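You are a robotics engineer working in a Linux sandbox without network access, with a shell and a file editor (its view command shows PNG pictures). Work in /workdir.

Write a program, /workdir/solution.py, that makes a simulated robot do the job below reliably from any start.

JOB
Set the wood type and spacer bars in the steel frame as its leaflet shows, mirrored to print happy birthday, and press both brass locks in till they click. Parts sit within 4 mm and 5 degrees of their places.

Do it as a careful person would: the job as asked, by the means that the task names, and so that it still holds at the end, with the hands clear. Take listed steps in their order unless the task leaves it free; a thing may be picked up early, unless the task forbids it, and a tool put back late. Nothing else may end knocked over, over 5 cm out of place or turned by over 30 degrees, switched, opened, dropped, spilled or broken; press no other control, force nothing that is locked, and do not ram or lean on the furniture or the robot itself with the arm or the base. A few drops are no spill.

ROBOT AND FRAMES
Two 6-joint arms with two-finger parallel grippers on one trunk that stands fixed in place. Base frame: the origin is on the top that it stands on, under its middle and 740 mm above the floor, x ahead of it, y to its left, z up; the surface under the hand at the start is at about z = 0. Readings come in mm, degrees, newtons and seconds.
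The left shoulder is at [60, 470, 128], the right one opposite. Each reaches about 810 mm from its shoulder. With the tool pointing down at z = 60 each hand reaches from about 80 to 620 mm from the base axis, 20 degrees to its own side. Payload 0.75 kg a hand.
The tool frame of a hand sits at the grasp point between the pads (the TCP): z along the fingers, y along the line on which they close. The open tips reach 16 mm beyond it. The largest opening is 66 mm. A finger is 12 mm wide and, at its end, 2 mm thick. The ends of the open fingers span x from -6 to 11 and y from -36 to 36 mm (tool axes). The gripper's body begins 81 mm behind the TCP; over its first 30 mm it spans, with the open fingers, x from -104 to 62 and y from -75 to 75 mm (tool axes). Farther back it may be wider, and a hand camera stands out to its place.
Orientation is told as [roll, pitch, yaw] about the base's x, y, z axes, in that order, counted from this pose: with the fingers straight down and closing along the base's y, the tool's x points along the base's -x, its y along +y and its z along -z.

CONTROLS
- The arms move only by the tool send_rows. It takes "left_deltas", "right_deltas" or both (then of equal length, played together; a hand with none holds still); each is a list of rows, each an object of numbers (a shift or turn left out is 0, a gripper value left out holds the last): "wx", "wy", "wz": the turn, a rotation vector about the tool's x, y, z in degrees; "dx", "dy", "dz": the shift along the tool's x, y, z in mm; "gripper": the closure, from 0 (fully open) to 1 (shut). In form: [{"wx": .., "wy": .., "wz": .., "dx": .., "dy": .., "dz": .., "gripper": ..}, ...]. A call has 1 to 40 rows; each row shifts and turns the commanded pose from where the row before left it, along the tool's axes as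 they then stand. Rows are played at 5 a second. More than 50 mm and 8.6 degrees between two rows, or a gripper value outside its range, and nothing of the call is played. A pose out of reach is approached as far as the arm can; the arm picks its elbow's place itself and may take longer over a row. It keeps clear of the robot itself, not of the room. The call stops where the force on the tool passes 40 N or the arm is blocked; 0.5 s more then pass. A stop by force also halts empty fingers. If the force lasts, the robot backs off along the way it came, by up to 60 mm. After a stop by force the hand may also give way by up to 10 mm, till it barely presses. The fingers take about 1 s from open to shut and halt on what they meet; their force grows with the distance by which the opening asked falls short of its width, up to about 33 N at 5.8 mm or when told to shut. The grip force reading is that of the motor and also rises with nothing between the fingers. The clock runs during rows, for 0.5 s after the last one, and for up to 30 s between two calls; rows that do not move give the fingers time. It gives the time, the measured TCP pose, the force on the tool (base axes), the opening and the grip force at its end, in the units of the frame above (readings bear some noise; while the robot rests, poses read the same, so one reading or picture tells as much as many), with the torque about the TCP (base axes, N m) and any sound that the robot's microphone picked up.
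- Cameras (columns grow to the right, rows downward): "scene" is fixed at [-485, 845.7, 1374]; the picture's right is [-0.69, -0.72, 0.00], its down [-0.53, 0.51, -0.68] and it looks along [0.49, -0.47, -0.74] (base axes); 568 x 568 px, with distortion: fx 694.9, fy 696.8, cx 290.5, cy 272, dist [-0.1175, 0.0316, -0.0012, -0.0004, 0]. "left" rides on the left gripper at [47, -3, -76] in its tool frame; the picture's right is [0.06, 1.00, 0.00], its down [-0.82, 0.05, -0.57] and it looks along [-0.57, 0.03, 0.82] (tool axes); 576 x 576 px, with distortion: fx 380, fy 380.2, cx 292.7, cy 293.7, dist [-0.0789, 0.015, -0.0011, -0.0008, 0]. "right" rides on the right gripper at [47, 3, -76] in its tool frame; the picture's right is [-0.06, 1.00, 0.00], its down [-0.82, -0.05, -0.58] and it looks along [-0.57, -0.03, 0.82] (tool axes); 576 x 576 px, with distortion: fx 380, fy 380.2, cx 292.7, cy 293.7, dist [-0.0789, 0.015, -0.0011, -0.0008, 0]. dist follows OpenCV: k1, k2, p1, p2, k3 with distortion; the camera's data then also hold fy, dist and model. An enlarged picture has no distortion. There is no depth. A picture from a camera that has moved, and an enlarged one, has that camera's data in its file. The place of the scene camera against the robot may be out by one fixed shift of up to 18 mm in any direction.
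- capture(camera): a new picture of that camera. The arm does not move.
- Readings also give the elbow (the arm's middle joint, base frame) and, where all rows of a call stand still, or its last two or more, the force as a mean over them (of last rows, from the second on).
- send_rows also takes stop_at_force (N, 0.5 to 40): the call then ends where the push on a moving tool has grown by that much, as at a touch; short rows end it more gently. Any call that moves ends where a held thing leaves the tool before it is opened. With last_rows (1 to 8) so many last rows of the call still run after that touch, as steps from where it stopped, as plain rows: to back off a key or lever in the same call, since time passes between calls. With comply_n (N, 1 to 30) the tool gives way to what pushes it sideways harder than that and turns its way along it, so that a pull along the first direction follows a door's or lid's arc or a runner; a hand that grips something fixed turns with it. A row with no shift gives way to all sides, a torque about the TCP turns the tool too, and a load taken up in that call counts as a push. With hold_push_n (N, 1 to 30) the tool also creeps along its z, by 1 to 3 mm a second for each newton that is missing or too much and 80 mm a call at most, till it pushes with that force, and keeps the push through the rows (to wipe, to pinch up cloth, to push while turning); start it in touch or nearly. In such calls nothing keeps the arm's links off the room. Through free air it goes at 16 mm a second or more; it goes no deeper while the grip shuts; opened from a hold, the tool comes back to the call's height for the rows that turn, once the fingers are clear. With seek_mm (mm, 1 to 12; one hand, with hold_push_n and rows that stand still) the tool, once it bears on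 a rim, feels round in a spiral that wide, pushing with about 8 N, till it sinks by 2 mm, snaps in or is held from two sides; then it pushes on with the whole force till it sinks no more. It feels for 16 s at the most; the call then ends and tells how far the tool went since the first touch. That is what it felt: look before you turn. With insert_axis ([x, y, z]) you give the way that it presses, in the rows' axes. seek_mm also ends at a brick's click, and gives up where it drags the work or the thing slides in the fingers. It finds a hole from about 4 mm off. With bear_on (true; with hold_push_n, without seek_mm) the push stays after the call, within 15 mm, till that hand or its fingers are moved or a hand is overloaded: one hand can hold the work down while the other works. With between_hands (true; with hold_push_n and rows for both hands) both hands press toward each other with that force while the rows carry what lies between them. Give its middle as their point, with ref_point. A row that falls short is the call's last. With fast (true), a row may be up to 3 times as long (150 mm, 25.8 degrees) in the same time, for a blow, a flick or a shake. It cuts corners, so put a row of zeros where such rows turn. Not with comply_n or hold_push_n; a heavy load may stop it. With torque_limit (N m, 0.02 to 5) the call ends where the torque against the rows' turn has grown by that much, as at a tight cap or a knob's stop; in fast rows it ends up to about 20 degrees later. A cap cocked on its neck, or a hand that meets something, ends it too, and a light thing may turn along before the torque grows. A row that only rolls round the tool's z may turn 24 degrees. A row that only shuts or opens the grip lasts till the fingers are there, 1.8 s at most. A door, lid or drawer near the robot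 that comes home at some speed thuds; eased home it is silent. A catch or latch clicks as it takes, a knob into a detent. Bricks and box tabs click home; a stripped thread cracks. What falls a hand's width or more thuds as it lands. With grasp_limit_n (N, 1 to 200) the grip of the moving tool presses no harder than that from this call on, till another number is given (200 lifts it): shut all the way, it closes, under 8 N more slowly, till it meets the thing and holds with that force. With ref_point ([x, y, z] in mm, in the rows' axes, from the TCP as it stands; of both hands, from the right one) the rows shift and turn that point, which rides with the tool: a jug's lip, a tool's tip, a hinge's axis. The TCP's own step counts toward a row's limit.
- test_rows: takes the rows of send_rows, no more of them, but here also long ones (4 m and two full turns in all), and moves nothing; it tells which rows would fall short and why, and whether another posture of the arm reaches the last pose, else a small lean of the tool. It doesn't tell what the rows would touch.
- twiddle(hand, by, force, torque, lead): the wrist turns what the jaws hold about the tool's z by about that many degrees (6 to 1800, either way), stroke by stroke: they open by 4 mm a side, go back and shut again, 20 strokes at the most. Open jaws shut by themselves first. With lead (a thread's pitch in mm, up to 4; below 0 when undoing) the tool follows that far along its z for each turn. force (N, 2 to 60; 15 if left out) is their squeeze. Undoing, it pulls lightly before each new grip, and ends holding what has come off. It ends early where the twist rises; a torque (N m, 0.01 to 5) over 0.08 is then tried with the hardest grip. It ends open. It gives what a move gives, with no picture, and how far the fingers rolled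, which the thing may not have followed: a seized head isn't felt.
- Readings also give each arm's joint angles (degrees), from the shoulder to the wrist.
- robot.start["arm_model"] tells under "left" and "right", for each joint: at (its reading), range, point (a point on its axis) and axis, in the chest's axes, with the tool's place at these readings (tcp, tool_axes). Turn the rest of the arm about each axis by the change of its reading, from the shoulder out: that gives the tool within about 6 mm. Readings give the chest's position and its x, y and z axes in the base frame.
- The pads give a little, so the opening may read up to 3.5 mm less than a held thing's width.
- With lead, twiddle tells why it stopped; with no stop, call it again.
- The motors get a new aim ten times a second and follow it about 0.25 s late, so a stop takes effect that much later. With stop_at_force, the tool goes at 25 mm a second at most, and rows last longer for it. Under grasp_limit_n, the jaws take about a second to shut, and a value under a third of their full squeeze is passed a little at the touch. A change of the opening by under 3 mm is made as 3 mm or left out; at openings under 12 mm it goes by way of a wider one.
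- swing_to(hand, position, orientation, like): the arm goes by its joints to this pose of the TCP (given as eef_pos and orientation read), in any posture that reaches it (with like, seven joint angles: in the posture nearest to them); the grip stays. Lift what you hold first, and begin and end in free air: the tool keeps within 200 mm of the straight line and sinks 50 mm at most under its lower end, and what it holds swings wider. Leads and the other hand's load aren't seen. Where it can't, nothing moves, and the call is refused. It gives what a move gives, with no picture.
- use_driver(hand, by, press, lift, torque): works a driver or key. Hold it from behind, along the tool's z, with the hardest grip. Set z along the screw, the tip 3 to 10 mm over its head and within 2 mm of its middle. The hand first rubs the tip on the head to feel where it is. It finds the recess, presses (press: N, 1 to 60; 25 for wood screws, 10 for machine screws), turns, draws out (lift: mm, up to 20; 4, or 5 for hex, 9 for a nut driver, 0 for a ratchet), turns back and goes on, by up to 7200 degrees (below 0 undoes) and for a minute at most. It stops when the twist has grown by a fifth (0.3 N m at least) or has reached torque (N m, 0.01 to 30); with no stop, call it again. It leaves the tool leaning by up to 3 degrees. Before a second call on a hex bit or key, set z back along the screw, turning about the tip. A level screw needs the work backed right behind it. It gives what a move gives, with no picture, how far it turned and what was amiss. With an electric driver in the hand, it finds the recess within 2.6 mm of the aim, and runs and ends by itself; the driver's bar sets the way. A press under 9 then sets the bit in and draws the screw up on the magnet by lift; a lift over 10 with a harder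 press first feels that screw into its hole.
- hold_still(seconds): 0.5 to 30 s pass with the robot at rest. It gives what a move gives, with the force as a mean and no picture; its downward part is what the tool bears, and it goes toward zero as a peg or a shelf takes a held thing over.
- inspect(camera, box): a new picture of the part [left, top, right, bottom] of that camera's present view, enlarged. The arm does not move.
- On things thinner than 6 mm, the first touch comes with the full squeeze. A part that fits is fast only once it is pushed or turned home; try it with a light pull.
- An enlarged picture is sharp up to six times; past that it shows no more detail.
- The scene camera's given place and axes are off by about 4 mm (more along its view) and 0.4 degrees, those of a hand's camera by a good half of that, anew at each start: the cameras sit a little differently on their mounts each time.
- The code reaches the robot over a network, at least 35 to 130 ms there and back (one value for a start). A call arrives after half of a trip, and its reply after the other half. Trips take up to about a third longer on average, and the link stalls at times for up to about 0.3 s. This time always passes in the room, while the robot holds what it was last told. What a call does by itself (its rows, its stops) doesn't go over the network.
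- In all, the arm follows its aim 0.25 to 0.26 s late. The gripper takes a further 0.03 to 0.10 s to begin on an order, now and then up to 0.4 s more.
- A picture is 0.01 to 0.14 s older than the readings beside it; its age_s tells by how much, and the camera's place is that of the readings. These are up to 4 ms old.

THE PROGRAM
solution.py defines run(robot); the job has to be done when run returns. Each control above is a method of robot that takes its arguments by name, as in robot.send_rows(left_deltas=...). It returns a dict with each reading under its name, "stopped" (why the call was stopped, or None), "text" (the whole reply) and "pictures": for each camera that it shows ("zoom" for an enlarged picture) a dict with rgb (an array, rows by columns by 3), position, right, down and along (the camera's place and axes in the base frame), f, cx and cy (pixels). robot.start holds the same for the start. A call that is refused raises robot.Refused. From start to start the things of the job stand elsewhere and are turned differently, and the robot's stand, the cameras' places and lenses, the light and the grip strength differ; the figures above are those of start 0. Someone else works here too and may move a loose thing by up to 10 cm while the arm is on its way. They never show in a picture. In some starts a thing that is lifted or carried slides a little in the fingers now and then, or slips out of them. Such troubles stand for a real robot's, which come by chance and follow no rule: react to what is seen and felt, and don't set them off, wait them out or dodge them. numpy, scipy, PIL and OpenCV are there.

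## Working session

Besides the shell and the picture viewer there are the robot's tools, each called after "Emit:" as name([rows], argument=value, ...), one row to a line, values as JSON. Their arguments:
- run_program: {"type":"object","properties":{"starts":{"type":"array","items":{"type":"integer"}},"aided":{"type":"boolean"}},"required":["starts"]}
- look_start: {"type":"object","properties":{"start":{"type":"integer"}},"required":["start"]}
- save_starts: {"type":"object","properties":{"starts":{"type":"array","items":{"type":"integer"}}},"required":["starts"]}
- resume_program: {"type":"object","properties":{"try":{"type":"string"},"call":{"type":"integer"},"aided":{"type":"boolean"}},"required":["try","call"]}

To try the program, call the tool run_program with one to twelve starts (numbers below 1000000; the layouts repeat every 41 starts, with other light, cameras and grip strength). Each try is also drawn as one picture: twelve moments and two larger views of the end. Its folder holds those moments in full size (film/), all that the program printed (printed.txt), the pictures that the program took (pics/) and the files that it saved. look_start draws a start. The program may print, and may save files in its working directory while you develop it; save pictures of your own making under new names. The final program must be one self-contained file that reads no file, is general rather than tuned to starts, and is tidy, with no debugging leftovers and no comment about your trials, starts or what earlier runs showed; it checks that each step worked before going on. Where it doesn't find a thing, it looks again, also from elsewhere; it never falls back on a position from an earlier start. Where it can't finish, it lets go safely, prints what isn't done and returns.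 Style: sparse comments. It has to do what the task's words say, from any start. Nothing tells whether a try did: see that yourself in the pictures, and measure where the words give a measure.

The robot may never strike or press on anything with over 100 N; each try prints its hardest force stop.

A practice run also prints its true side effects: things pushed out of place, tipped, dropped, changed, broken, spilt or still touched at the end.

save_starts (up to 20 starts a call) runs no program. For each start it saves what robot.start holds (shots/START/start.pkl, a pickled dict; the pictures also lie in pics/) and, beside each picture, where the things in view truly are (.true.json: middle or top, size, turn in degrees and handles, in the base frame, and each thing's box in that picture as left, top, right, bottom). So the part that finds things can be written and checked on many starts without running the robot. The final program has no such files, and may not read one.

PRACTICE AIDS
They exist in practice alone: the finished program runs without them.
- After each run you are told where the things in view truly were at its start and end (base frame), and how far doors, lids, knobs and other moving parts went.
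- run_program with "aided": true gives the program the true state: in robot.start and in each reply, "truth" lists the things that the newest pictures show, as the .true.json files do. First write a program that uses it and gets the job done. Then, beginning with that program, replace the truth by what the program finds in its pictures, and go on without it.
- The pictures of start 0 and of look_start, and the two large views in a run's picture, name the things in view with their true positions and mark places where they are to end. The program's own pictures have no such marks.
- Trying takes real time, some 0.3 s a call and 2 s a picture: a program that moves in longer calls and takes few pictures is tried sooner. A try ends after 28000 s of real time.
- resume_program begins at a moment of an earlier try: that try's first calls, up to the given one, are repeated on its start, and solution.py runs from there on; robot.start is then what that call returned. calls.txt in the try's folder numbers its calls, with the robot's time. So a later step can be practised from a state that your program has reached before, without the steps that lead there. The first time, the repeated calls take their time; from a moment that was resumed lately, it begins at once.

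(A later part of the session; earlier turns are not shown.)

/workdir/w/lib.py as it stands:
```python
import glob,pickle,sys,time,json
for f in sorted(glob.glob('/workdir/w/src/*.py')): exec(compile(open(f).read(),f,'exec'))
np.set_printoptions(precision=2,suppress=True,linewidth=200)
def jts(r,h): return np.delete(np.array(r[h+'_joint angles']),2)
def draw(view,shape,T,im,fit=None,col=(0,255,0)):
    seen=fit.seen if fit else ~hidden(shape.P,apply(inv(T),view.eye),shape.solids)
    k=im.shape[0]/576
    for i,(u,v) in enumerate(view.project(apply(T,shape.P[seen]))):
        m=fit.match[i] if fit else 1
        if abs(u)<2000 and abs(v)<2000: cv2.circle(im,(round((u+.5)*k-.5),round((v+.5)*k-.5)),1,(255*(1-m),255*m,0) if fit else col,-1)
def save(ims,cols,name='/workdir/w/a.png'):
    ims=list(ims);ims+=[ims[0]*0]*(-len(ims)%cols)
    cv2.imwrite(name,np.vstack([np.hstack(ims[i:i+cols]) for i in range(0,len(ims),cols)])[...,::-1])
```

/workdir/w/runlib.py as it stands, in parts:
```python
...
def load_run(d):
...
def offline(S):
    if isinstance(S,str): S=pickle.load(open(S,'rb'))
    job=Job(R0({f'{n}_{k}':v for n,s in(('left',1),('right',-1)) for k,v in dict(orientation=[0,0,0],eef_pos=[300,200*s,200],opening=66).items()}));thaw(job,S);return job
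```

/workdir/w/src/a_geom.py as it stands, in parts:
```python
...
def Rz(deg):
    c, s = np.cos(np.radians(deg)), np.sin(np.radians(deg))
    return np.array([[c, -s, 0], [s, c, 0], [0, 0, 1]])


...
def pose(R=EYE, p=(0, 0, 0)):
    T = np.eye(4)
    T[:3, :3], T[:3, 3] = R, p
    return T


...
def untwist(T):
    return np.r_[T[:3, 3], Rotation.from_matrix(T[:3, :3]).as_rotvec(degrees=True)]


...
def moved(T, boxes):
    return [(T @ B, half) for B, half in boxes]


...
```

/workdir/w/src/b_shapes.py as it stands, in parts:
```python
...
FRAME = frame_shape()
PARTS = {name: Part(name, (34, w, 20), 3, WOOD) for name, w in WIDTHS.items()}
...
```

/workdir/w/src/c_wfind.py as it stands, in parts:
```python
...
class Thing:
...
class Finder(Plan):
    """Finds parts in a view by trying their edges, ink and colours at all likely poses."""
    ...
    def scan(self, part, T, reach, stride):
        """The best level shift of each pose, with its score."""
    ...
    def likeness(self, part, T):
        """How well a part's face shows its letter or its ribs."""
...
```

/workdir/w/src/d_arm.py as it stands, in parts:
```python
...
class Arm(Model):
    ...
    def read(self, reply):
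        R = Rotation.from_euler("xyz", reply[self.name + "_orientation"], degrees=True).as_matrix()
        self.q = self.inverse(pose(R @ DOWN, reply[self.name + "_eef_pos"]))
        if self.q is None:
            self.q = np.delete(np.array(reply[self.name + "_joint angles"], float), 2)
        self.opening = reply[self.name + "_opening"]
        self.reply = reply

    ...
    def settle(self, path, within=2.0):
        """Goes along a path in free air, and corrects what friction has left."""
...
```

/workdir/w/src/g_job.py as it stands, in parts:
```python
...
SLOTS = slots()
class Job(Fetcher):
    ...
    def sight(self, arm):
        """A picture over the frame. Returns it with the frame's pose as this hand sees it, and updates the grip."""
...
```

View /workdir/w/a.png

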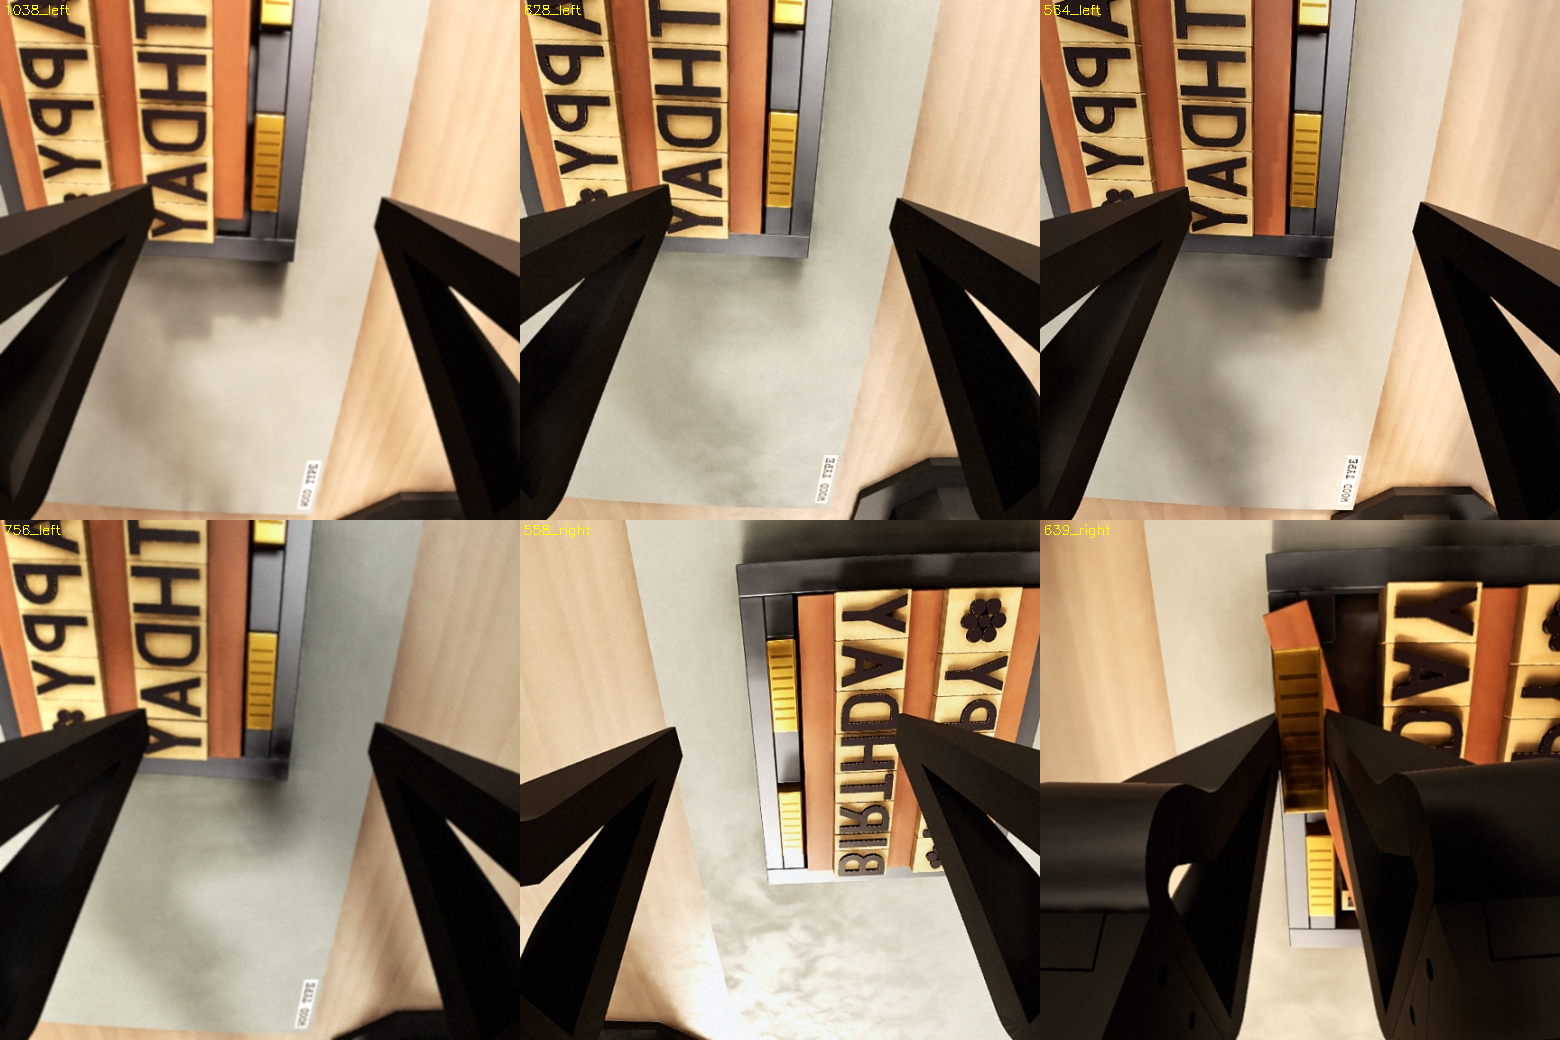

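```bash
cd /workdir/runs; for s in 1 2 11 30 38; do echo "-- $s"; awk '/== step 17/{f=1} /== step 18/{f=0} f' 023_start$s/log.txt | grep -v inspect | cut -c1-150 | tail -19 | grep -v "push\|flower\| [A-Z] 0"; done; cd ../w; cat > t1.py <<'E'
exec(open('runlib.py').read())
ims=[]
for s in (1,2,11):
    V,_=load_run(f'../runs/023_start{s}')
    n=min(k for k,v in V.items() if len(v.state['placed'])==18)
    m=max(k for k in V if k<n)
    ims+=[V[m].rgb,V[n].rgb]
save(ims[::2]+ims[1::2],3)
E
python3 t1.py
```

```text
-- 1
  [443] sight F [329.7  -0.7   8.7  -0.    0.2   0.4] None
  [450] pick left True open 15.9/17.0 tilt 24 q [  34.   16.   99.  -23.   51. -122.] 
  [452] sight F [329.4  -0.5   9.1   0.   -0.    0.1] G [-0.4 -1.6 -0. ] pad [ 0.2 28.6  5.4] q0.78
      [-3.4  2.6 30.1  7.8 -0.1 -0.2] (-4, 3, 30, 8)
      [-4.4  3.8 23.8  7.9  0.1 -0.2] (-4, 4, 24, 8)
      [-0.6  4.5 24.3  7.8  0.2 -0.3] (1.5, 4, 24, 8)
      [-0.3  2.  18.6  7.5 -0.1 -0.4] (1, 4, 14, 8)
      [-0.1 -3.6 17.8  7.5 -0.  -0.3] (1, -2.5, 14, 8)
  [460] sight F [329.6  -0.7   8.5  -0.    0.1   0.1] None
      [-1.1 -2.8  0.   0.  -0.   0.2] bar 0.40 n72 free 0.47 [-0.   1.7  1.5  1.9 -0.5 -0.9]
-- 2
  [448] sight F [328.7  46.9   8.4  -0.    0.3  -0.3] None
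  [454] pick right True open 15.8/17.0 tilt 25 q [ 53.  18.  95. -11.  85. -32.] 
  [456] sight F [327.8  47.9   9.2   0.   -0.   -0.3] G [ 0.3 -0.4  0.6] pad [  0.8 -32.2   5.7] q0.70
      [-3.6 -2.5 29.  -8.  -0.   0.1] (-4, -3, 30, -8)
      [-3.3 -5.2 23.9 -8.1 -0.1 -0.1] (-4, -4, 24, -8)
      [-0.7 -4.  23.6 -8.   0.2  0.4] (1.5, -4, 24, -8)
      [-0.5 -2.2 15.3 -7.9  0.1  0.2] (1, -4, 14, -8)
      [-0.4  1.5 15.9 -8.2  0.1  0.4] (1, 2.5, 14, -8)
  [464] sight F [328.   47.8   9.5  -0.   -0.   -0.6] None
      [-1.5  0.2 -0.  -0.  -0.   0.1] bar 0.67 n69 free 0.84 [ 0.  -2.5 -5.   1.  -0.6  0.1]
-- 11
  [405] sight F [288.3  -1.1   8.6   0.1   0.4  -0.1] None
  [411] pick left True open 16.0/17.0 tilt 23 q [  20.   17.   97.   -4.   46. -166.] 
  [413] sight F [287.6  -1.8   9.1  -0.   -0.   -0.2] G [-0.2  1.   0. ] pad [ 0.8 31.8  2.9] q0.63
      [-4.   1.4 30.9  8.  -0.   0.1] (-4, 3, 30, 8)
      [-2.4  4.4 23.9  8.2 -0.   0.2] (-4, 4, 24, 8)
      [-0.2  4.1 23.2  8.2 -0.1 -0.1] (1.5, 4, 24, 8)
      [-0.4  3.5 12.7  8.  -0.1 -0.2] (1, 4, 14, 8)
      [-0.7  0.5 11.5  8.8  0.2 -0.1] (1, -2.5, 14, 8)
  [421] sight F [287.6  -1.8   9.    0.   -0.2  -0.2] None
      [-1.  -0.1 -0.  -0.  -0.   0. ] bar 0.65 n70 free 0.88 [ 0.1  2.5 -5.7 -0.4 -0.1  0. ]
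-- 30
  [493] sight F [324.7  -1.1   9.1  -0.   -0.1  -0.4] None
  [499] pick left True open 15.7/17.0 tilt 24 q [ 46.  30.  78. -17.  91. -44.] 
  [501] sight F [324.9  -1.6   9.3  -0.   -0.   -0.3] G [-0.1 -2.1  0.1] pad [ 0.5 28.   4.7] q0.76
      [-4.2  2.1 29.1  7.9  0.1 -0.1] (-4, 3, 30, 8)
      [-3.7  3.8 22.8  8.  -0.1  0. ] (-4, 4, 24, 8)
      [-1.4  2.5 23.3  7.9  0.  -0.1] (1.5, 4, 24, 8)
      [-1.4  4.  13.2  8.1  0.2 -0.3] (1, 4, 14, 8)
      [-1.1 -0.4 13.3  8.5  0.3 -0.1] (1, -2.5, 14, 8)
  [509] sight F [324.7  -1.2   9.2   0.1  -0.    0.1] None
      [-2.   0.4 -0.  -0.  -0.  -0.3] bar 0.63 n69 free 0.84 [ 0.1  2.4 -5.8  0.5 -0.1  0.1]
-- 38
  [407] sight F [326.2 -48.7   9.2  -0.1   0.2  -0.4] None
  [413] pick right True open 15.9/17.0 tilt 25 q [ 47.  25.  86. -25.  82. -60.] 
  [415] sight F [326.8 -49.5   8.8  -0.   -0.   -0.4] G [0.2 2.5 0.2] pad [  0.5 -32.1   0.5] q0.74
      [-3.1 -2.3 29.6 -8.   0.1  0.1] (-4, -3, 30, -8)
      [-4.3 -5.8 23.  -8.2  0.1 -0. ] (-4, -4, 24, -8)
      [-0.9 -3.8 23.1 -8.1  0.   0.4] (1.5, -4, 24, -8)
      [-1.5 -2.6 13.8 -8.   0.   0.1] (1, -4, 14, -8)
      [-0.7  1.8 14.2 -8.2  0.2  0.2] (1, 2.5, 14, -8)
  [423] sight F [326.3 -49.5   9.2   0.1  -0.1  -0.5] None
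      [-1.7  0.6 -0.  -0.  -0.  -0.2] bar 0.71 n74 free 0.83 [ 0.2 -1.7 -4.4 -0.2 -0.7  0. ]
```

View /workdir/w/a.png

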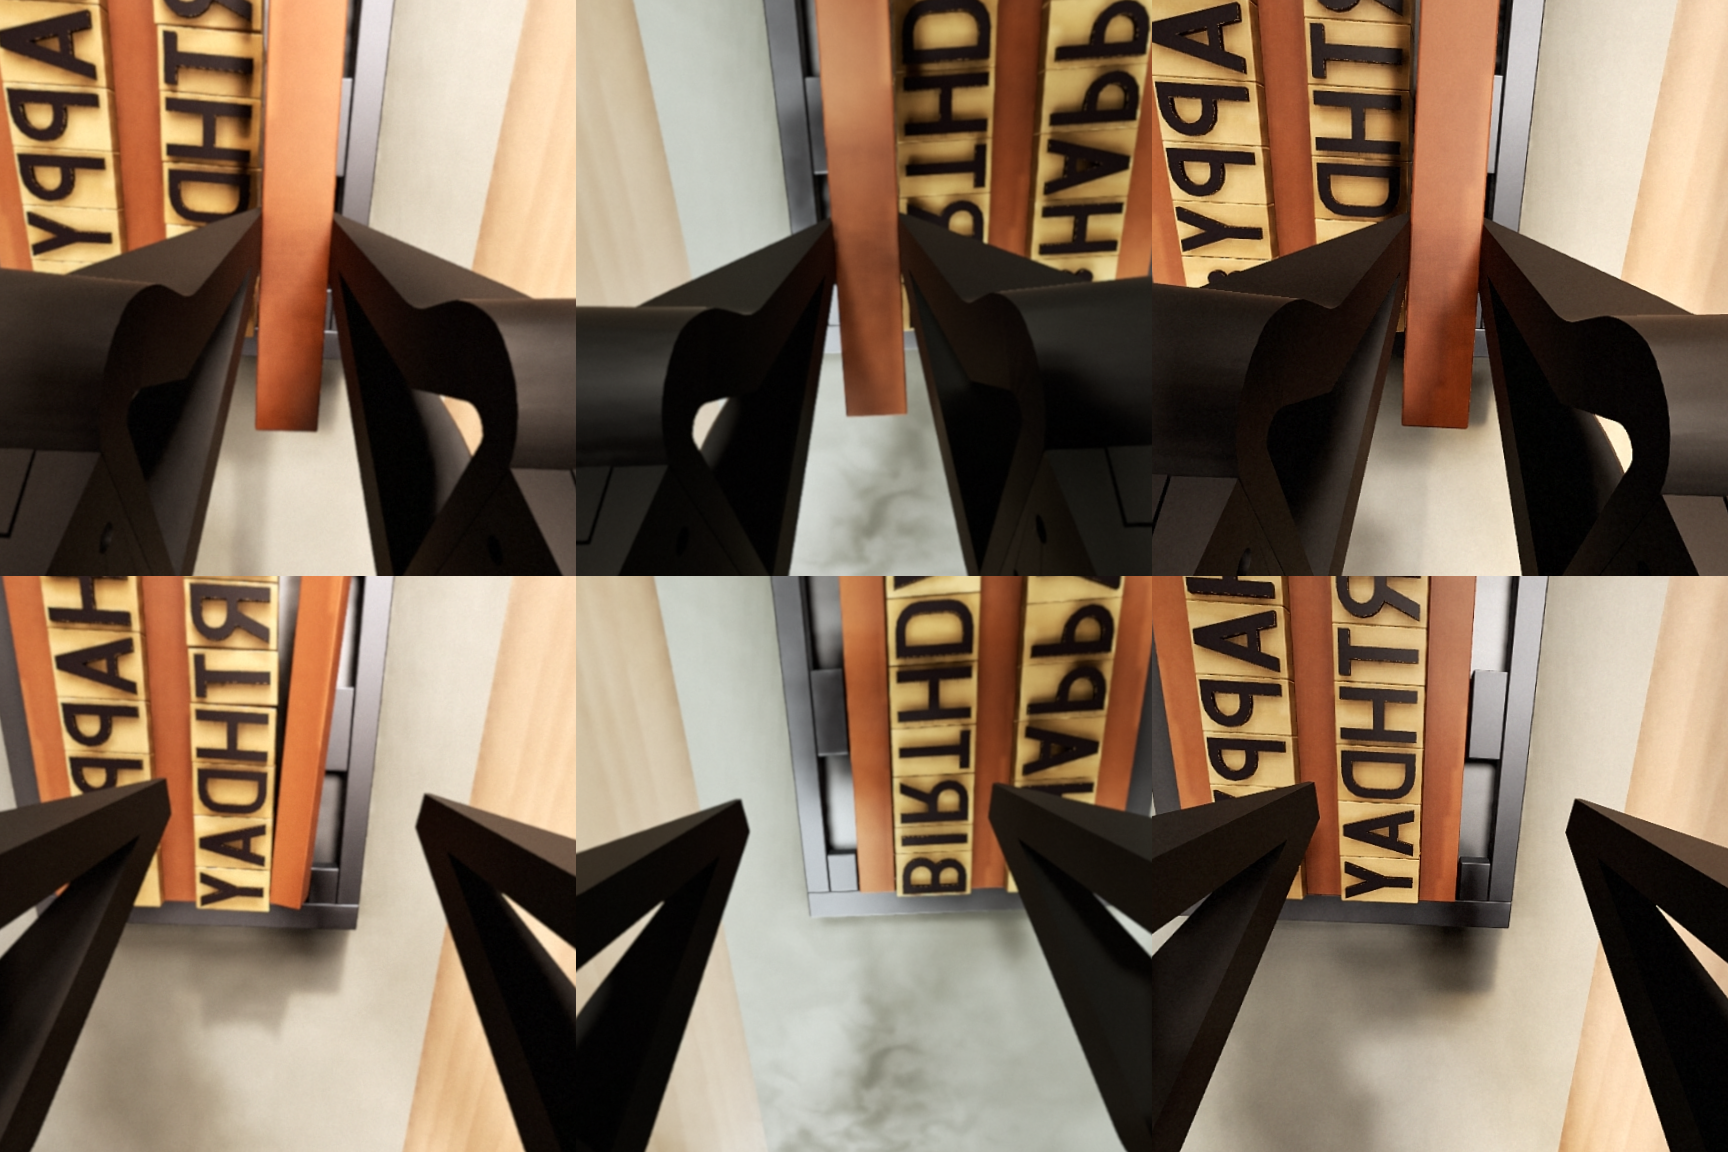

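```bash
cd /workdir/runs; for s in 1 2 11; do echo "-- $s"; awk '/== step 16/{f=1} /== step 18/{f=0} f' 023_start$s/log.txt | grep  "push\|flower 0\| [A-Z] 0" | cut -c1-90 | sed 's/free.*//' ; done; cd ../w; cat > t1.py <<'E'
exec(open('runlib.py').read())
ims=[]
V,_=load_run(f'../runs/023_start1')
ks=[k for k,v in V.items() if len(v.state['placed'])==17 and k<446];print(ks)
save([V[k].rgb for k in ks],3)
E
python3 t1.py
```

```text
-- 1
      [-12.8   1.1  -0.    0.    0.   -0.7] Y 0.58 n97 
      [-2.9  0.   0.   0.   0.   0. ] push 3.5 [-2.4, -3.3, 0.7]
      [-2.6  0.   0.   0.   0.   0. ] push 6.5 [-3.3, -3.3, -0.2]
      [-2.7  0.   0.   0.   0.   0. ] push 3.5 [-2.3, 0.1, -0.2]
      [-2.6  0.   0.   0.   0.   0. ] push 6.5 [-3.6, -1.4, 0.5]
      [-3.1  0.   0.   0.   0.   0. ] push 3.5 [-4.0, -2.8, 0.0]
      [-2.7  0.   0.   0.   0.   0. ] push 6.5 [-4.0, -2.7, 0.8]
      [-3.2  0.   0.   0.   0.   0. ] push 3.5 [-2.0, -1.7, -0.6]
      [-3.1  0.   0.   0.   0.   0. ] push 6.5 [-3.4, -1.8, -0.5]
      [-3.1  0.   0.   0.   0.   0. ] push 3.5 [-1.4, -0.4, 0.5]
      [-3.  0.  0.  0.  0.  0.] push 6.5 [-3.5, -0.9, 0.6]
      [-3.1  0.   0.   0.   0.   0. ] push 3.5 [-3.2, -1.4, -0.6]
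      [-2.8  0.   0.   0.   0.   0. ] push 6.5 [-3.6, -1.2, 0.5]
      [-2.8  0.   0.   0.   0.   0. ] push 3.5 [-3.0, -0.8, -0.3]
      [-3.  0.  0.  0.  0.  0.] push 6.5 [-4.7, -1.5, 0.9]
      [-3.  0.  0.  0.  0.  0.] push 3.5 [-2.7, 0.6, -0.3]
      [-2.8  0.   0.   0.   0.   0. ] push 6.5 [-5.2, -0.1, -1.1]
      [-2.8  1.3 -0.   0.1 -0.  -1.9] Y 0.66 n120 
      [-0.7  0.6  0.1  0.  -0.1 -0.4] A 0.66 n120 
      [-0.9  0.4  0.1 -0.  -0.1 -1. ] D 0.69 n123 
      [-0.6  0.7  0.1 -0.  -0.1 -0.9] H 0.71 n126 
      [-0.5  0.6  0.  -0.1 -0.1 -0.9] T 0.68 n86 
      [-1.2  7.4 -0.  -0.  -0.   1.4] R 0.39 n98 
      [-8.   7.7  0.   0.  -0.   7.4] I 0.29 n77 
      [ 0.1  0.1  0.  -0.  -0.1 -0.2] B 0.71 n110 
-- 2
      [-12.4   1.4   0.   -0.   -0.   -0.7] Y 0.60 n97 
      [-1.8  0.   0.   0.   0.   0. ] push 3.5 [0.7, 3.2, 1.5]
      [-1.8  0.   0.   0.   0.   0. ] push 6.5 [-2.6, -1.5, 0.2]
      [-2.2  0.   0.   0.   0.   0. ] push 3.5 [-0.8, 2.8, 1.4]
      [-2.  0.  0.  0.  0.  0.] push 6.5 [-3.4, -2.7, -0.2]
      [-2.3  0.   0.   0.   0.   0. ] push 3.5 [-0.7, 0.9, -0.2]
      [-2.2  0.   0.   0.   0.   0. ] push 6.5 [-2.0, -0.3, -0.6]
      [-2.6  0.   0.   0.   0.   0. ] push 3.5 [-0.9, 1.2, 0.5]
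      [-2.7  0.   0.   0.   0.   0. ] push 6.5 [-2.4, -1.8, -0.2]
      [-2.9  0.   0.   0.   0.   0. ] push 3.5 [-1.6, -2.2, -0.2]
      [-2.8  0.   0.   0.   0.   0. ] push 6.5 [-2.9, -2.0, -0.2]
      [-2.7  0.   0.   0.   0.   0. ] push 3.5 [-1.5, 2.2, -0.4]
      [-2.7  0.   0.   0.   0.   0. ] push 6.5 [-2.4, -1.2, -0.2]
      [-3.1  0.   0.   0.   0.   0. ] push 3.5 [-0.9, 2.0, 0.1]
      [-2.8  0.   0.   0.   0.   0. ] push 6.5 [-3.3, -1.6, -0.5]
      [-3.2  0.   0.   0.   0.   0. ] push 3.5 [-2.7, -1.1, -0.4]
      [-2.8  0.   0.   0.   0.   0. ] push 6.5 [-3.4, -1.1, -0.7]
      [-1.8  1.8  0.   0.  -0.2 -0.6] Y 0.59 n121 
      [-2.   0.4  0.1 -0.1 -0.2 -1. ] A 0.59 n139 
      [-0.8 -0.   0.1 -0.  -0.2  0.4] D 0.66 n124 
      [-1.  -0.2  0.1 -0.  -0.3 -0.2] H 0.66 n126 
      [-1.  -0.1  0.   0.1 -0.1 -0.8] T 0.53 n122 
      [-0.9  0.   0.   0.  -0.1 -0.5] R 0.64 n101 
      [-1.8  0.7 -0.  -0.1 -0.1  1. ] I 0.56 n67 
      [-1.   0.3  0.1  0.  -0.2 -0.1] B 0.58 n93 
-- 11
      [-6.9  0.2  0.1 -0.   0.   0.4] Y 0.70 n95 
      [-1.1  0.   0.   0.   0.   0. ] push 3.5 [-1.9, -0.8, -0.1]
      [-1.2  0.   0.   0.   0.   0. ] push 3.5 [-2.1, 0.4, -0.3]
      [-1.  0.  0.  0.  0.  0.] push 6.5 [-3.1, 0.6, -0.6]
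      [-1.1  0.   0.   0.   0.   0. ] push 3.5 [-3.2, 1.3, -0.1]
      [-0.7  0.   0.   0.   0.   0. ] push 3.5 [-0.9, 0.8, -0.4]
      [-0.4  0.   0.   0.   0.   0. ] push 3.5 [-1.8, -0.9, -0.9]
      [-1.4  0.   0.   0.   0.   0. ] push 3.5 [-2.5, 0.5, -0.2]
      [-1.3  0.   0.   0.   0.   0. ] push 6.5 [-3.0, 1.3, -0.3]
      [-1.4  0.   0.   0.   0.   0. ] push 3.5 [-3.0, -0.9, 0.8]
      [-1.2  0.   0.   0.   0.   0. ] push 6.5 [-3.8, 0.3, -0.3]
      [-1.2  0.   0.   0.   0.   0. ] push 3.5 [-2.1, 1.0, -1.2]
      [-2.1  0.1 -0.   0.1 -0.1 -0.8] Y 0.72 n121 
      [-0.9 -0.1  0.1  0.  -0.2  0.2] A 0.65 n120 
      [-1.2 -0.6  0.1  0.1 -0.2 -0.3] D 0.66 n124 
      [-1.1 -0.8  0.   0.  -0.2 -0.3] H 0.68 n126 
      [-1.  -0.6  0.1  0.  -0.2 -0.1] T 0.75 n101 
      [-0.6 -0.2  0.1 -0.  -0.2 -0.7] R 0.72 n99 
      [-2.8  0.3 -0.1 -0.1 -0.   1.8] I 0.62 n62 
      [-2.8  0.3 -0.1 -0.1 -0.1  1.4] B 0.67 n98 
[421, 423, 443]
```

View /workdir/w/a.png

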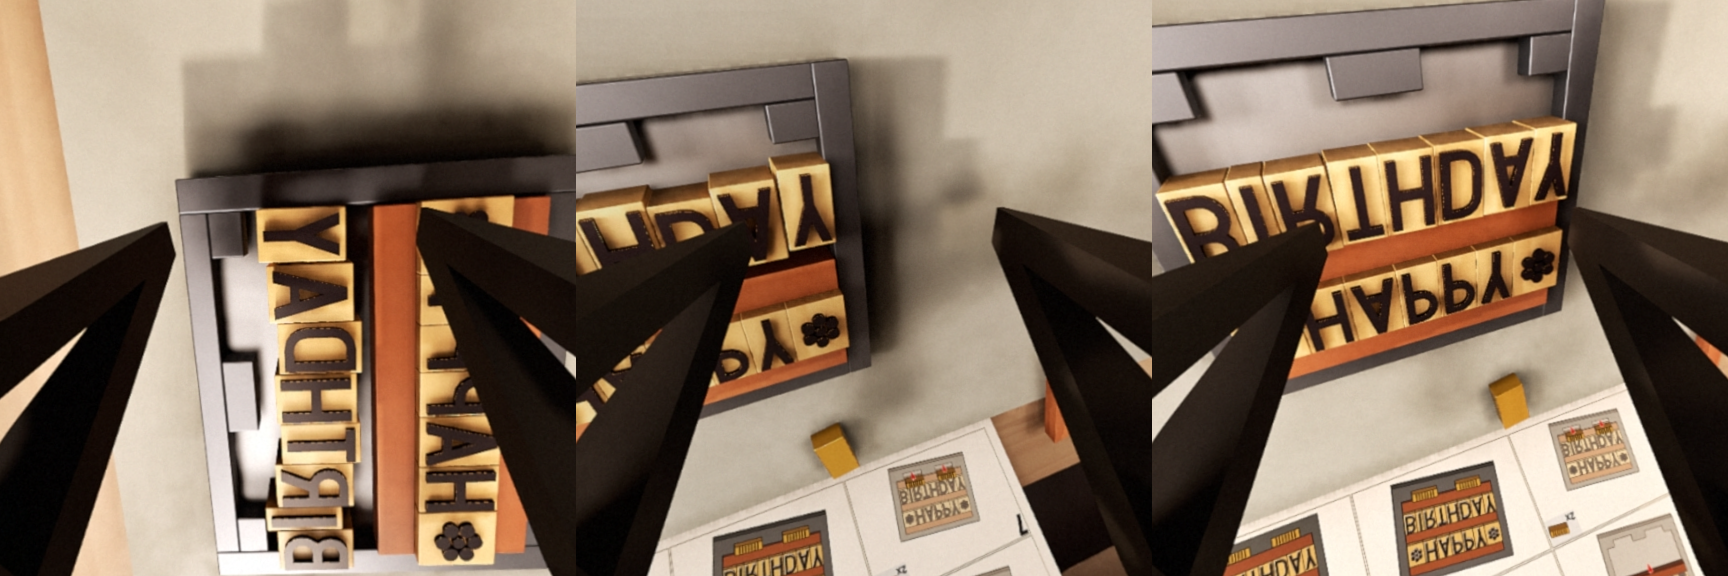

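```bash
cd /workdir/w; cat > t_meas.py <<'E'
exec(open('runlib.py').read())
from multiprocessing import Pool
def one(s):
    V,_=load_run(f'../runs/023_start{s}');out=[];last=0
    for n,v in V.items():
        k=len(v.state['placed'])
        if k<=last: continue
        last=k;job=offline(v.state);arm=job.active;arm.view=lambda:v
        try: _,F=job.sight(arm)
        except Mishap: continue
        t=job.placed[-1];part=t.part
        others=[Thing(o.part,F@o.T).box for o in job.placed[:-1]]+moved(F,FRAME.solids)
        t0=time.time()
        fd=Finder(v,(F@t.T)[:2,3],110 if part.kind=='bar' else 60,None)
        yaws=range(-3,4) if part.kind=='bar' else range(-24,25,3)
        T=np.array([F@t.T@pose(Rz(a)) for a in yaws]);sc,T=fd.scan(part,T,9,1)
        g=fd.settle(part,T[sc.argmax()],others,1.0)
        d=untwist(inv(F@SLOTS[k-1].T)@g.T)
        out.append((s,n,k-1,part.name,g.score,g.quality,fd.likeness(part,g.T),g.whole,d,time.time()-t0))
    return out
if __name__=='__main__':
    R=sum(Pool(2).map(one,[1,2,3,5,11,13,16,22,25,30,37,38]),[])
    pickle.dump(R,open('meas.pkl','wb'))
    for kind in ('block','bar','lock'):
        L=[r for r in R if PARTS[r[3]].kind==kind];L.sort(key=lambda r:r[4])
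        print(kind,len(L),'score',np.percentile([r[4] for r in L],[10,50,90]),'q',np.percentile([r[5] for r in L],[10,50,90]),'like',np.percentile([r[6] for r in L],[10,50,90]),'sd',np.std([r[8] for r in L],0),'med',np.median([r[8] for r in L],0))
        for r in L[:16 if kind=='block' else 10]: print(r[:4],'%.0f q%.2f l%.0f w%.2f'%r[4:8],r[8].round(1))
E
python3 t_meas.py
```

```text
block 149 score [179.09 213.96 245.88] q [0.7  0.77 0.84] like [48.49 53.27 55.95] sd [2.07 1.94 0.8  0.33 0.13 1.62] med [-9.09  0.55  0.71 -0.03 -0.06  0.11]
(25, 339, 10, 'I') -76 q0.44 l-111 w1.00 [-11.1  13.7  -0.2   1.   -0.1  -0.3]
(37, 165, 5, 'P') 77 q0.44 l-32 w1.00 [-7.3  1.9  0.2 -1.5  0.1 -0.3]
(3, 389, 13, 'H') 104 q0.65 l-1 w1.00 [-7.7  0.2  1.9  0.2 -0.2 -0.2]
(13, 698, 10, 'I') 158 q0.73 l54 w1.00 [-9.   1.1  0.6  0.3 -0.  -0.2]
(38, 263, 10, 'I') 169 q0.77 l51 w1.00 [-8.3  1.8  0.9 -0.3 -0.1 -0. ]
(3, 315, 10, 'I') 171 q0.80 l55 w1.00 [-17.2   7.7   2.5  -0.2  -0.    3.5]
(38, 296, 12, 'T') 174 q0.73 l50 w1.00 [-7.7  0.1  0.5  0.1 -0.2  0.2]
(30, 409, 12, 'T') 174 q0.71 l55 w1.00 [-7.5 -0.1  0.7  0.3 -0.3  0.1]
(37, 121, 3, 'A') 174 q0.72 l49 w1.00 [-10.7   0.4   0.1  -0.2  -0.1   0. ]
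(1, 421, 16, 'Y') 174 q0.69 l50 w1.00 [-11.6   1.3   2.8   0.2  -0.1  -1.2]
(1, 243, 10, 'I') 175 q0.82 l54 w1.00 [-14.8   7.7   1.1  -0.1  -0.    7.2]
(1, 305, 12, 'T') 176 q0.73 l55 w1.00 [-7.7  0.1  0.1  0.2 -0.2  0.2]
(3, 170, 5, 'P') 178 q0.74 l41 w1.00 [-10.9   0.9   1.   -0.7  -0.1   1.4]
(37, 340, 12, 'T') 178 q0.75 l54 w1.00 [-8.5  0.1  0.7  0.2 -0.4  0.3]
(3, 375, 12, 'T') 179 q0.80 l54 w1.00 [-8.  -0.6  1.   0.  -0.3 -0. ]
(3, 193, 6, 'Y') 179 q0.80 l49 w1.00 [-12.3   0.9   1.5   0.2  -0.2   0.5]
bar 29 score [244.8  411.46 452.14] q [0.51 0.86 0.89] like [0. 0. 0.] sd [7.39 1.63 1.1  0.16 0.11 1.02] med [-6.97 -0.05 -0.21  0.03 -0.    0.01]
(13, 67, 0, 'bar') -9 q0.38 l0 w0.78 [-4.5  1.1  0.1 -0.  -0.   0.4]
(16, 433, 17, 'bar') 58 q0.28 l0 w0.81 [-8.2 -3.  -0.1  0.   0.2 -3.5]
(13, 657, 8, 'bar') 96 q0.88 l0 w0.77 [-19.2  -0.7  -0.4   0.3  -0.   -0.2]
(38, 222, 8, 'bar') 282 q0.48 l0 w0.79 [-18.6  -0.    0.6  -0.2   0.    0.9]
(3, 464, 17, 'bar') 307 q0.75 l0 w0.79 [-0.7  5.2 -0.1 -0.1 -0.  -0.3]
(11, 421, 17, 'bar') 331 q0.79 l0 w0.74 [-0.4 -0.  -0.2 -0.1  0.  -0.1]
(2, 464, 17, 'bar') 333 q0.75 l0 w0.75 [-1.1 -0.1 -0.2  0.1  0.   0.3]
(1, 460, 17, 'bar') 340 q0.51 l0 w0.81 [-4.7  4.6  0.1  0.  -0.2 -3.9]
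(38, 423, 17, 'bar') 358 q0.76 l0 w0.82 [-1.6 -0.2 -2.6 -0.2 -0.  -0.2]
(30, 509, 17, 'bar') 374 q0.78 l0 w0.74 [-1.1 -1.1  3.8  0.1  0.  -0.2]
lock 11 score [199.13 216.84 257.87] q [0.69 0.75 0.86] like [34.82 50.03 56.77] sd [0.7  0.46 0.97 0.04 0.65 0.41] med [ 0.45  0.03 -0.01  0.03 -0.08  0.04]
(2, 556, 19, 'lock') 195 q0.69 l35 w1.00 [ 0.7  0.7 -1.5  0.   0.5  0.2]
(1, 958, 19, 'lock') 199 q0.75 l46 w1.00 [ 0.3 -0.3  0.7  0.   0.  -0.2]
(1, 520, 18, 'lock') 199 q0.69 l64 w1.00 [-0.5 -0.9  1.3 -0.   0.   0. ]
(38, 489, 19, 'lock') 200 q0.72 l50 w1.00 [ 2.4 -0.9 -0.   0.   0.1  0. ]
(3, 493, 18, 'lock') 205 q0.74 l53 w1.00 [ 0.1 -0.2  0.1  0.1 -0.1  0.9]
(30, 565, 18, 'lock') 217 q0.83 l21 w1.00 [ 0.2  0.2 -0.1 -0.  -2.1 -0.7]
(30, 680, 19, 'lock') 230 q0.71 l55 w1.00 [ 0.1  0.1 -1.1  0.1  0.3 -0.2]
(2, 502, 18, 'lock') 247 q0.83 l47 w1.00 [ 0.6  0.1  1.9  0.  -0.4  0.3]
(11, 462, 18, 'lock') 253 q0.81 l57 w1.00 [ 1.   0.2  0.7  0.  -0.2  0.3]
(38, 458, 18, 'lock') 258 q0.86 l50 w1.00 [ 1.   0.  -0.7  0.1 -0.7 -0.5]
```

```bash
cd /workdir/w; cat > t1.py <<'E'
exec(open('runlib.py').read())
ims=[]
for s,n in ((25,339),(37,165),(3,389),(13,67),(13,657),(38,222),(3,464),(1,243)):
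    V,_=load_run(f'../runs/023_start{s}');ims.append(cv2.resize(V[n].rgb,(440,440),interpolation=cv2.INTER_AREA))
save(ims,4)
E
python3 t1.py
```

```text
(no output)
```

View /workdir/w/a.png

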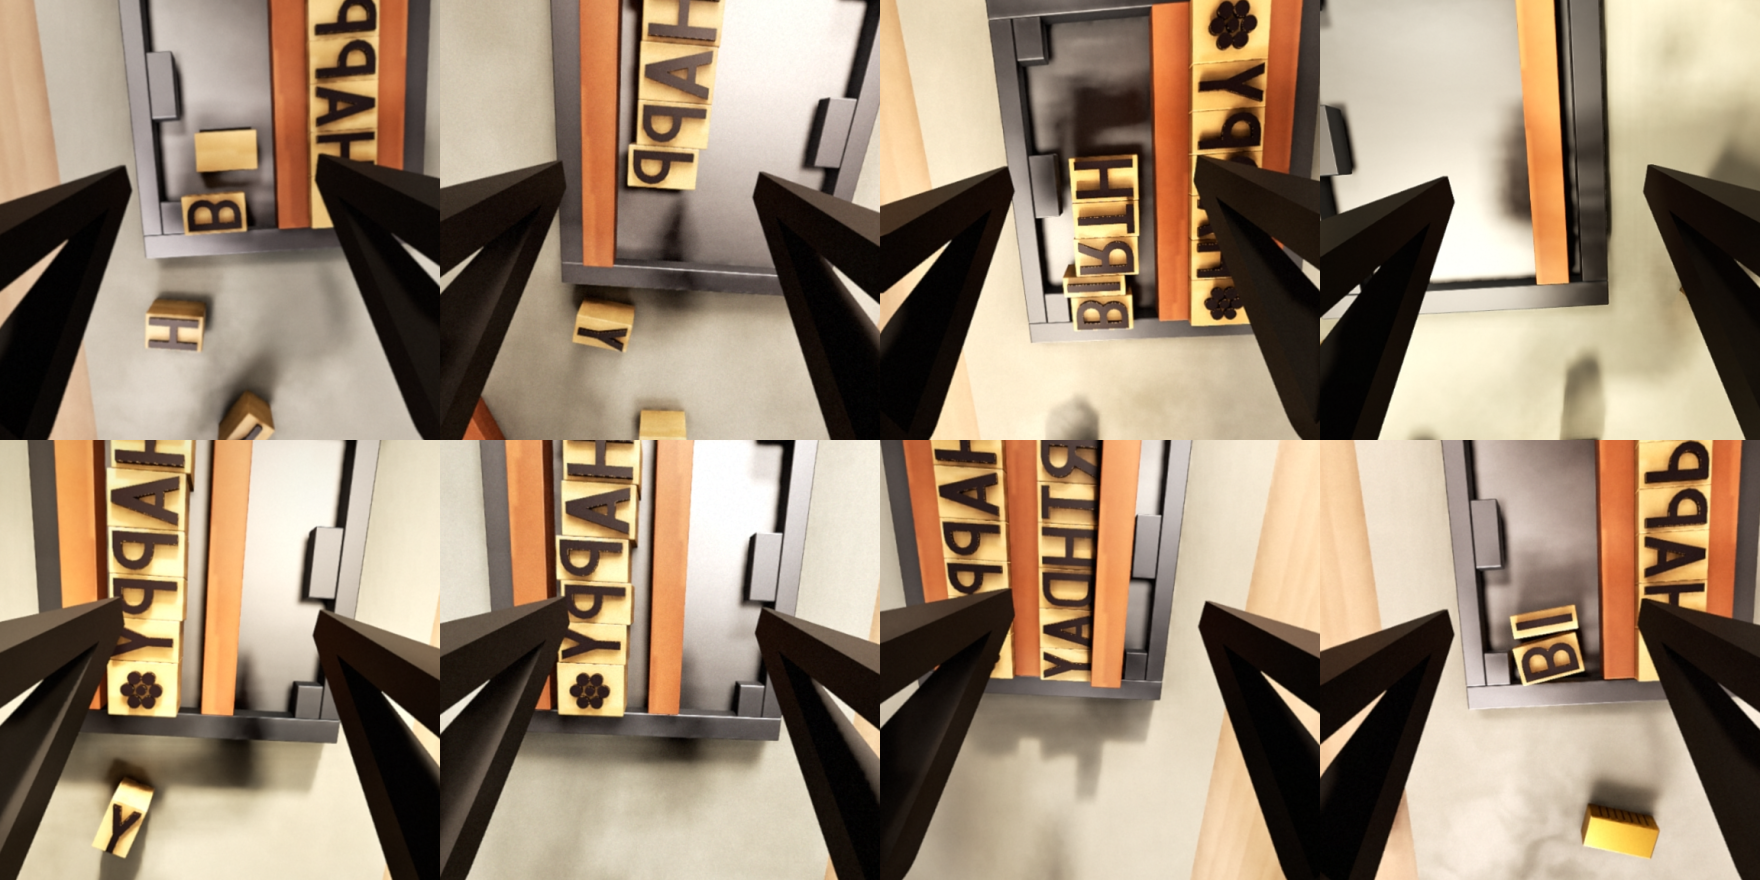

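```bash
cd /workdir/runs; awk '/== step 18/{f=1} f' 023_start30/log.txt | cut -c1-140 | grep -v "SOUND" | head -90; for s in 3 13; do grep -B5 -m2 "hand's way" 023_start$s/log.txt | cut -c1-150; done
```

```text
== step 18 call 509 t 1300.3 cpu 210
  [511] sight F [324.1  -0.8   8.5   0.1   0.1  -0.3] None
      [-1.9  0.   0.   0.   0.   0. ] push 3.5 [-1.7, -0.1, 4.1]
      [-0.5  0.   0.   0.   0.   0. ] push 6.5 [-3.9, 1.0, 6.6]
  [517] sight F [324.7  -0.8   8.6   0.1   0.   -0.2] None
      [-1.3  1.  -0.  -0.   0.1 -0.1] bar 0.60 n102 free 0.69 [ 0.8  0.3 -0.1 -0.7 -4.  -0.1]
  [520] inspect lock_@[343, -374, 15] 258/43 -> lock_@[342, -374, 14] 236/62
  [524] pick right True open 44.1/45.0 tilt 40 q [ 35.  18. 105. -23.  91. -35.] rest [ 299.9 -190.1   20. ]
  [531] inspect lock@[300, -190, 20] 236/0 -> lock@[301, -190, 20] 238/66
  [534] pick right True open 12.5/13.0 tilt 25 q [ 60.  19.  94. -18.  84. -48.] 
  [536] sight F [324.7  -0.5   8.8  -0.   -0.   -0.3] G [ 1.  -5.   0.6] pad [0.7 1.  2. ] q0.76
      [-0.3 -4.3 12.4 -8.7 -0.3 -0.3] (-3, -4, 10.5, -9)
      [ 2.1 -3.4  9.6 -8.8 -0.1  0.1] (4, -4, 9, -9)
      [ 2.1 -0.9  8.8 -8.2 -0.3  0.4] (3, -4, 3.5, -9)
      [ 2.5  1.9  7.9 -9.4 -0.1  0. ] (3, 5, 2.5, -9)
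      [ 2.6  1.4  7.4 -3.1 -0.2  0. ] (2, 4, 0, -3)
      [ 2.5  1.1  7.5  0.7 -0.5  0. ] (0.5, 1.5, -2.5, 0)
Trying again: the lock does not go down
== step 18 call 544 t 1389.1 cpu 217
  [546] sight F [324.9   0.1   8.6   0.   -0.   -0.2] G [ 0.9 -6.2  1. ] pad [0.7 0.9 3.2] q0.70
      [-0.3 -4.4 11.6 -8.9 -0.2 -0.4] (-3, -4, 10.5, -9)
      [ 2.2 -3.   8.9 -9.  -0.1  0.4] (4, -4, 9, -9)
      [ 2.2 -2.5  7.8 -8.7 -0.1  0.3] (3, -4, 3.5, -9)
      [ 2.4  2.2  7.6 -9.4  0.3  0.2] (3, 5, 2.5, -9)
      [ 2.5  1.5  6.5 -3.2  0.   0.1] (2, 4, 0, -3)
      [ 2.5  1.4  6.5  0.5 -0.6  0. ] (0.5, 1.5, -2.5, 0)
Trying again: the lock does not go down
== step 18 call 554 t 1407.4 cpu 217
  [556] sight F [325.3   0.2   8.9  -0.   -0.   -0.3] G [  0.9 -10.3   1.3] pad [0.8 0.5 6. ] q0.76
      [-0.3 -5.3 11.  -9.  -0.1 -0.1] (-3, -4, 10.5, -9)
      [ 1.7 -4.7  8.9 -9.1  0.2  0.3] (4, -4, 9, -9)
      [ 1.8 -3.2  5.5 -8.8  0.   0.2] (3, -4, 3.5, -9)
      [ 1.9  2.9  5.6 -9.2  0.3  0.3] (3, 5, 2.5, -9)
      [ 2.1  2.6  4.1 -2.9  0.  -0.1] (2, 4, 0, -3)
      [ 2.   2.6  3.7  0.7 -0.4 -0.1] (0.5, 1.5, -2.5, 0)
  [565] sight F [325.1  -0.2   8.    0.    0.   -0.4] None
      [-0.2  1.   0.  -0.  -0.   0.7] lock 0.74 n110 free 0.86 [ 0.4 -0.   0.4  0.3  0.5 -1.2]
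== step 19 call 565 t 1428.0 cpu 217
  [567] inspect lock_@[467, -314, 15] 202/0 -> lock_@[467, -315, 15] 309/58
  [571] pick right True open 20.9/22.0 tilt -0 q [21. 18. 93. -1. 66. 73.] rest [ 299.9 -190.1   15.5]
  [578] inspect lock_@[300, -190, 16] 309/0 -> lock_@[301, -191, 13] 342/56
  [582] pick right True open 20.9/22.0 tilt -0 q [ 50.   8. 107.  -2.  63.  -0.] rest [ 299.9 -190.1   15.5]
  [589] inspect lock_@[300, -190, 16] 342/0 -> lock_@[302, -191, 13] 341/58
  [593] pick right True open 20.9/22.0 tilt -0 q [ 50.   8. 107.  -1.  63.  -1.] rest [ 299.9 -190.1   15.5]
  [600] inspect lock_@[300, -190, 16] 341/0 -> lock_@[302, -192, 13] 338/57
  [604] pick right True open 20.9/22.0 tilt -0 q [ 50.   8. 108.  -2.  63.  -1.] rest [ 299.9 -190.1   15.5]
  [611] inspect lock_@[300, -190, 16] 338/0 -> lock_@[301, -190, 14] 337/63
  [615] pick right True open 44.1/45.0 tilt -0 q [ 49.   7. 108.  -1.  63.  88.] rest [ 299.9 -190.1   15.5]
  [622] inspect lock_@[300, -190, 16] 337/0 -> lock_@[301, -189, 14] 331/61
  [626] pick right True open 20.9/22.0 tilt 0 q [ 51.   8. 107.  -1.  64. -75.] rest [ 299.9 -190.1   15.5]
  [633] inspect lock_@[300, -190, 16] 331/0 -> lock_@[302, -191, 13] 341/57
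  [637] pick right True open 44.1/45.0 tilt 1 q [ 51.   8. 108.  -2.  64. -90.] rest [ 299.9 -190.1   15.5]
  [644] inspect lock_@[300, -190, 16] 341/0 -> lock_@[301, -190, 14] 274/39
  [648] pick right True open 20.9/22.0 tilt 0 q [ 51.   8. 108.  -1.  63. -76.] rest [ 299.9 -190.1   15.5]
  [655] inspect lock_@[300, -190, 16] 274/0 -> lock_@[300, -187, 14] 295/62
  [659] pick right True open 44.1/45.0 tilt 40 q [ 30.  15. 108.  38.  73.  51.] rest [ 299.9 -190.1   20. ]
  [666] inspect lock@[300, -190, 20] 295/0 -> lock@[300, -191, 20] 229/65
  [669] pick right True open 12.5/13.0 tilt 25 q [ 60.  18.  95. -18.  84. -47.] 
  [671] sight F [325.4   1.   10.2  -0.1  -0.1  -0.4] G [ 0.9 -3.5  0.7] pad [0.7 1.  4.1] q0.74
      [-0.4 -3.2 12.8 -8.6 -0.3  0. ] (-3, -4, 10.5, -9)
      [ 1.5 -4.8  9.  -9.4  0.1  0.4] (4, -4, 9, -9)
      [ 1.8 -2.5  6.4 -8.6  0.   0.1] (3, -4, 3.5, -9)
      [ 2.2  0.9  5.1 -9.7  0.3  0.2] (3, 5, 2.5, -9)
      [ 2.3  0.3  4.2 -3.3  0.1  0. ] (2, 4, 0, -3)
      [ 2.5  0.3  4.4  0.3 -0.  -0. ] (0.5, 1.5, -2.5, 0)
  [680] sight F [325.3   0.2   9.1  -0.1   0.1  -0.5] None
      [ 0.1 -0.1 -0.1  0.   0.1 -0.1] lock 0.72 n102 free 0.75 [-0.2  0.1 -1.   1.3  0.7 -0.2]
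== step 20 call 680 t 1720.9 cpu 238
  [682] sight F [325.    0.8   8.8  -0.    0.   -0.5] None
      [2.1 3.9 0.9 0.  0.  0. ] press 12 [-2.0, -4.1, 10.9]
      [ 3.1  6.1 -0.3  0.   0.   0. ] press 20 [-3.1, -5.3, 17.6]
  [688] sight F [325.1   0.9   8.9  -0.   -0.   -0.4] None
      [-0.5  0.5  0.1  0.  -0.1  0.4] lock 0.67 n106 free 0.76 [ 0.5 -0.1 -0.6  1.  -3.  -0.2]
== step 21 call 688 t 1738.3 cpu 238
  [691] sight F [325.4   0.6   8.1  -0.    0.1  -0.1] None
      [ 0.8 -3.1  1.   0.   0.   0. ] press 12 [-2.3, 4.2, 12.8]
  [695] sight F [324.8   0.3   8.3  -0.    0.1  -0.3] None
      [ 0.7  0.3 -0.   0.  -0.1  0.6] lock 0.83 n88 free 0.92 [ 0.2 -0.  -0.4  2.7 -1.1 -0.1]
DONE t 1756.7
  [71] sight F [318.1  44.7   9.5   0.1   0.2  -0.7] None
      [-0.3  0.   0.   0.   0.   0. ] push 3.5 [-1.0, 1.7, -0.5]
  [76] sight F [317.8  43.9   9.2   0.    0.2  -0.7] None
      [-0.3  0.7 -0.4 -0.  -0.3 -0.1] bar 0.83 n124 free 0.92 [ 0.4 -0.4 -0.6  0.8 -1.6  0.3]
  [79] inspect flower@[490, -16, 20] 270/108 -> flower@[491, -17, 20] 239/95
Trying again: something is in the hand's way
--
      [-0.  -0.3 -0.1  0.1 -0.4 -0.1] bar 0.69 n124 free 0.77 [ 0.  -0.4  0.5  0.9 -1.7  0.3]
  [237] inspect H_@[157, -183, 11] 129/46 -> B_@[157, -183, 11] 125/3
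  [241] inspect B_@[157, -183, 11] 125/3 -> B_@[158, -182, 11] 129/52
  [247] pick right True open 32.9/34.0 tilt -1 q [ 71.  -4. 123.   2.  58. 100.] rest [ 346.6 -172.6   19.5]
  [255] inspect B_@[347, -173, 20] 129/0 -> B_@[347, -172, 20] 168/67
Trying again: something is in the hand's way
      [ 3.8 -0.1  0.3 -0.2 -0.3  0.2] (0, -1.5, -2.5, 0)
  [635] sight F [324.6 -46.7   9.4  -0.1  -0.1   0.4] None
      [-6.6  0.7  0.   0.  -0.  -0.1] flower 0.74 n97 free 0.76 [ 0.1 -0.   0.8  0.2 -0.5 -0.1]
== step 8 call 635 t 556.1 cpu 197
  [637] inspect bar@[455, 194, 17] 498/199 -> bar@[456, 195, 18] 394/158
Trying again: something is in the hand's way
```

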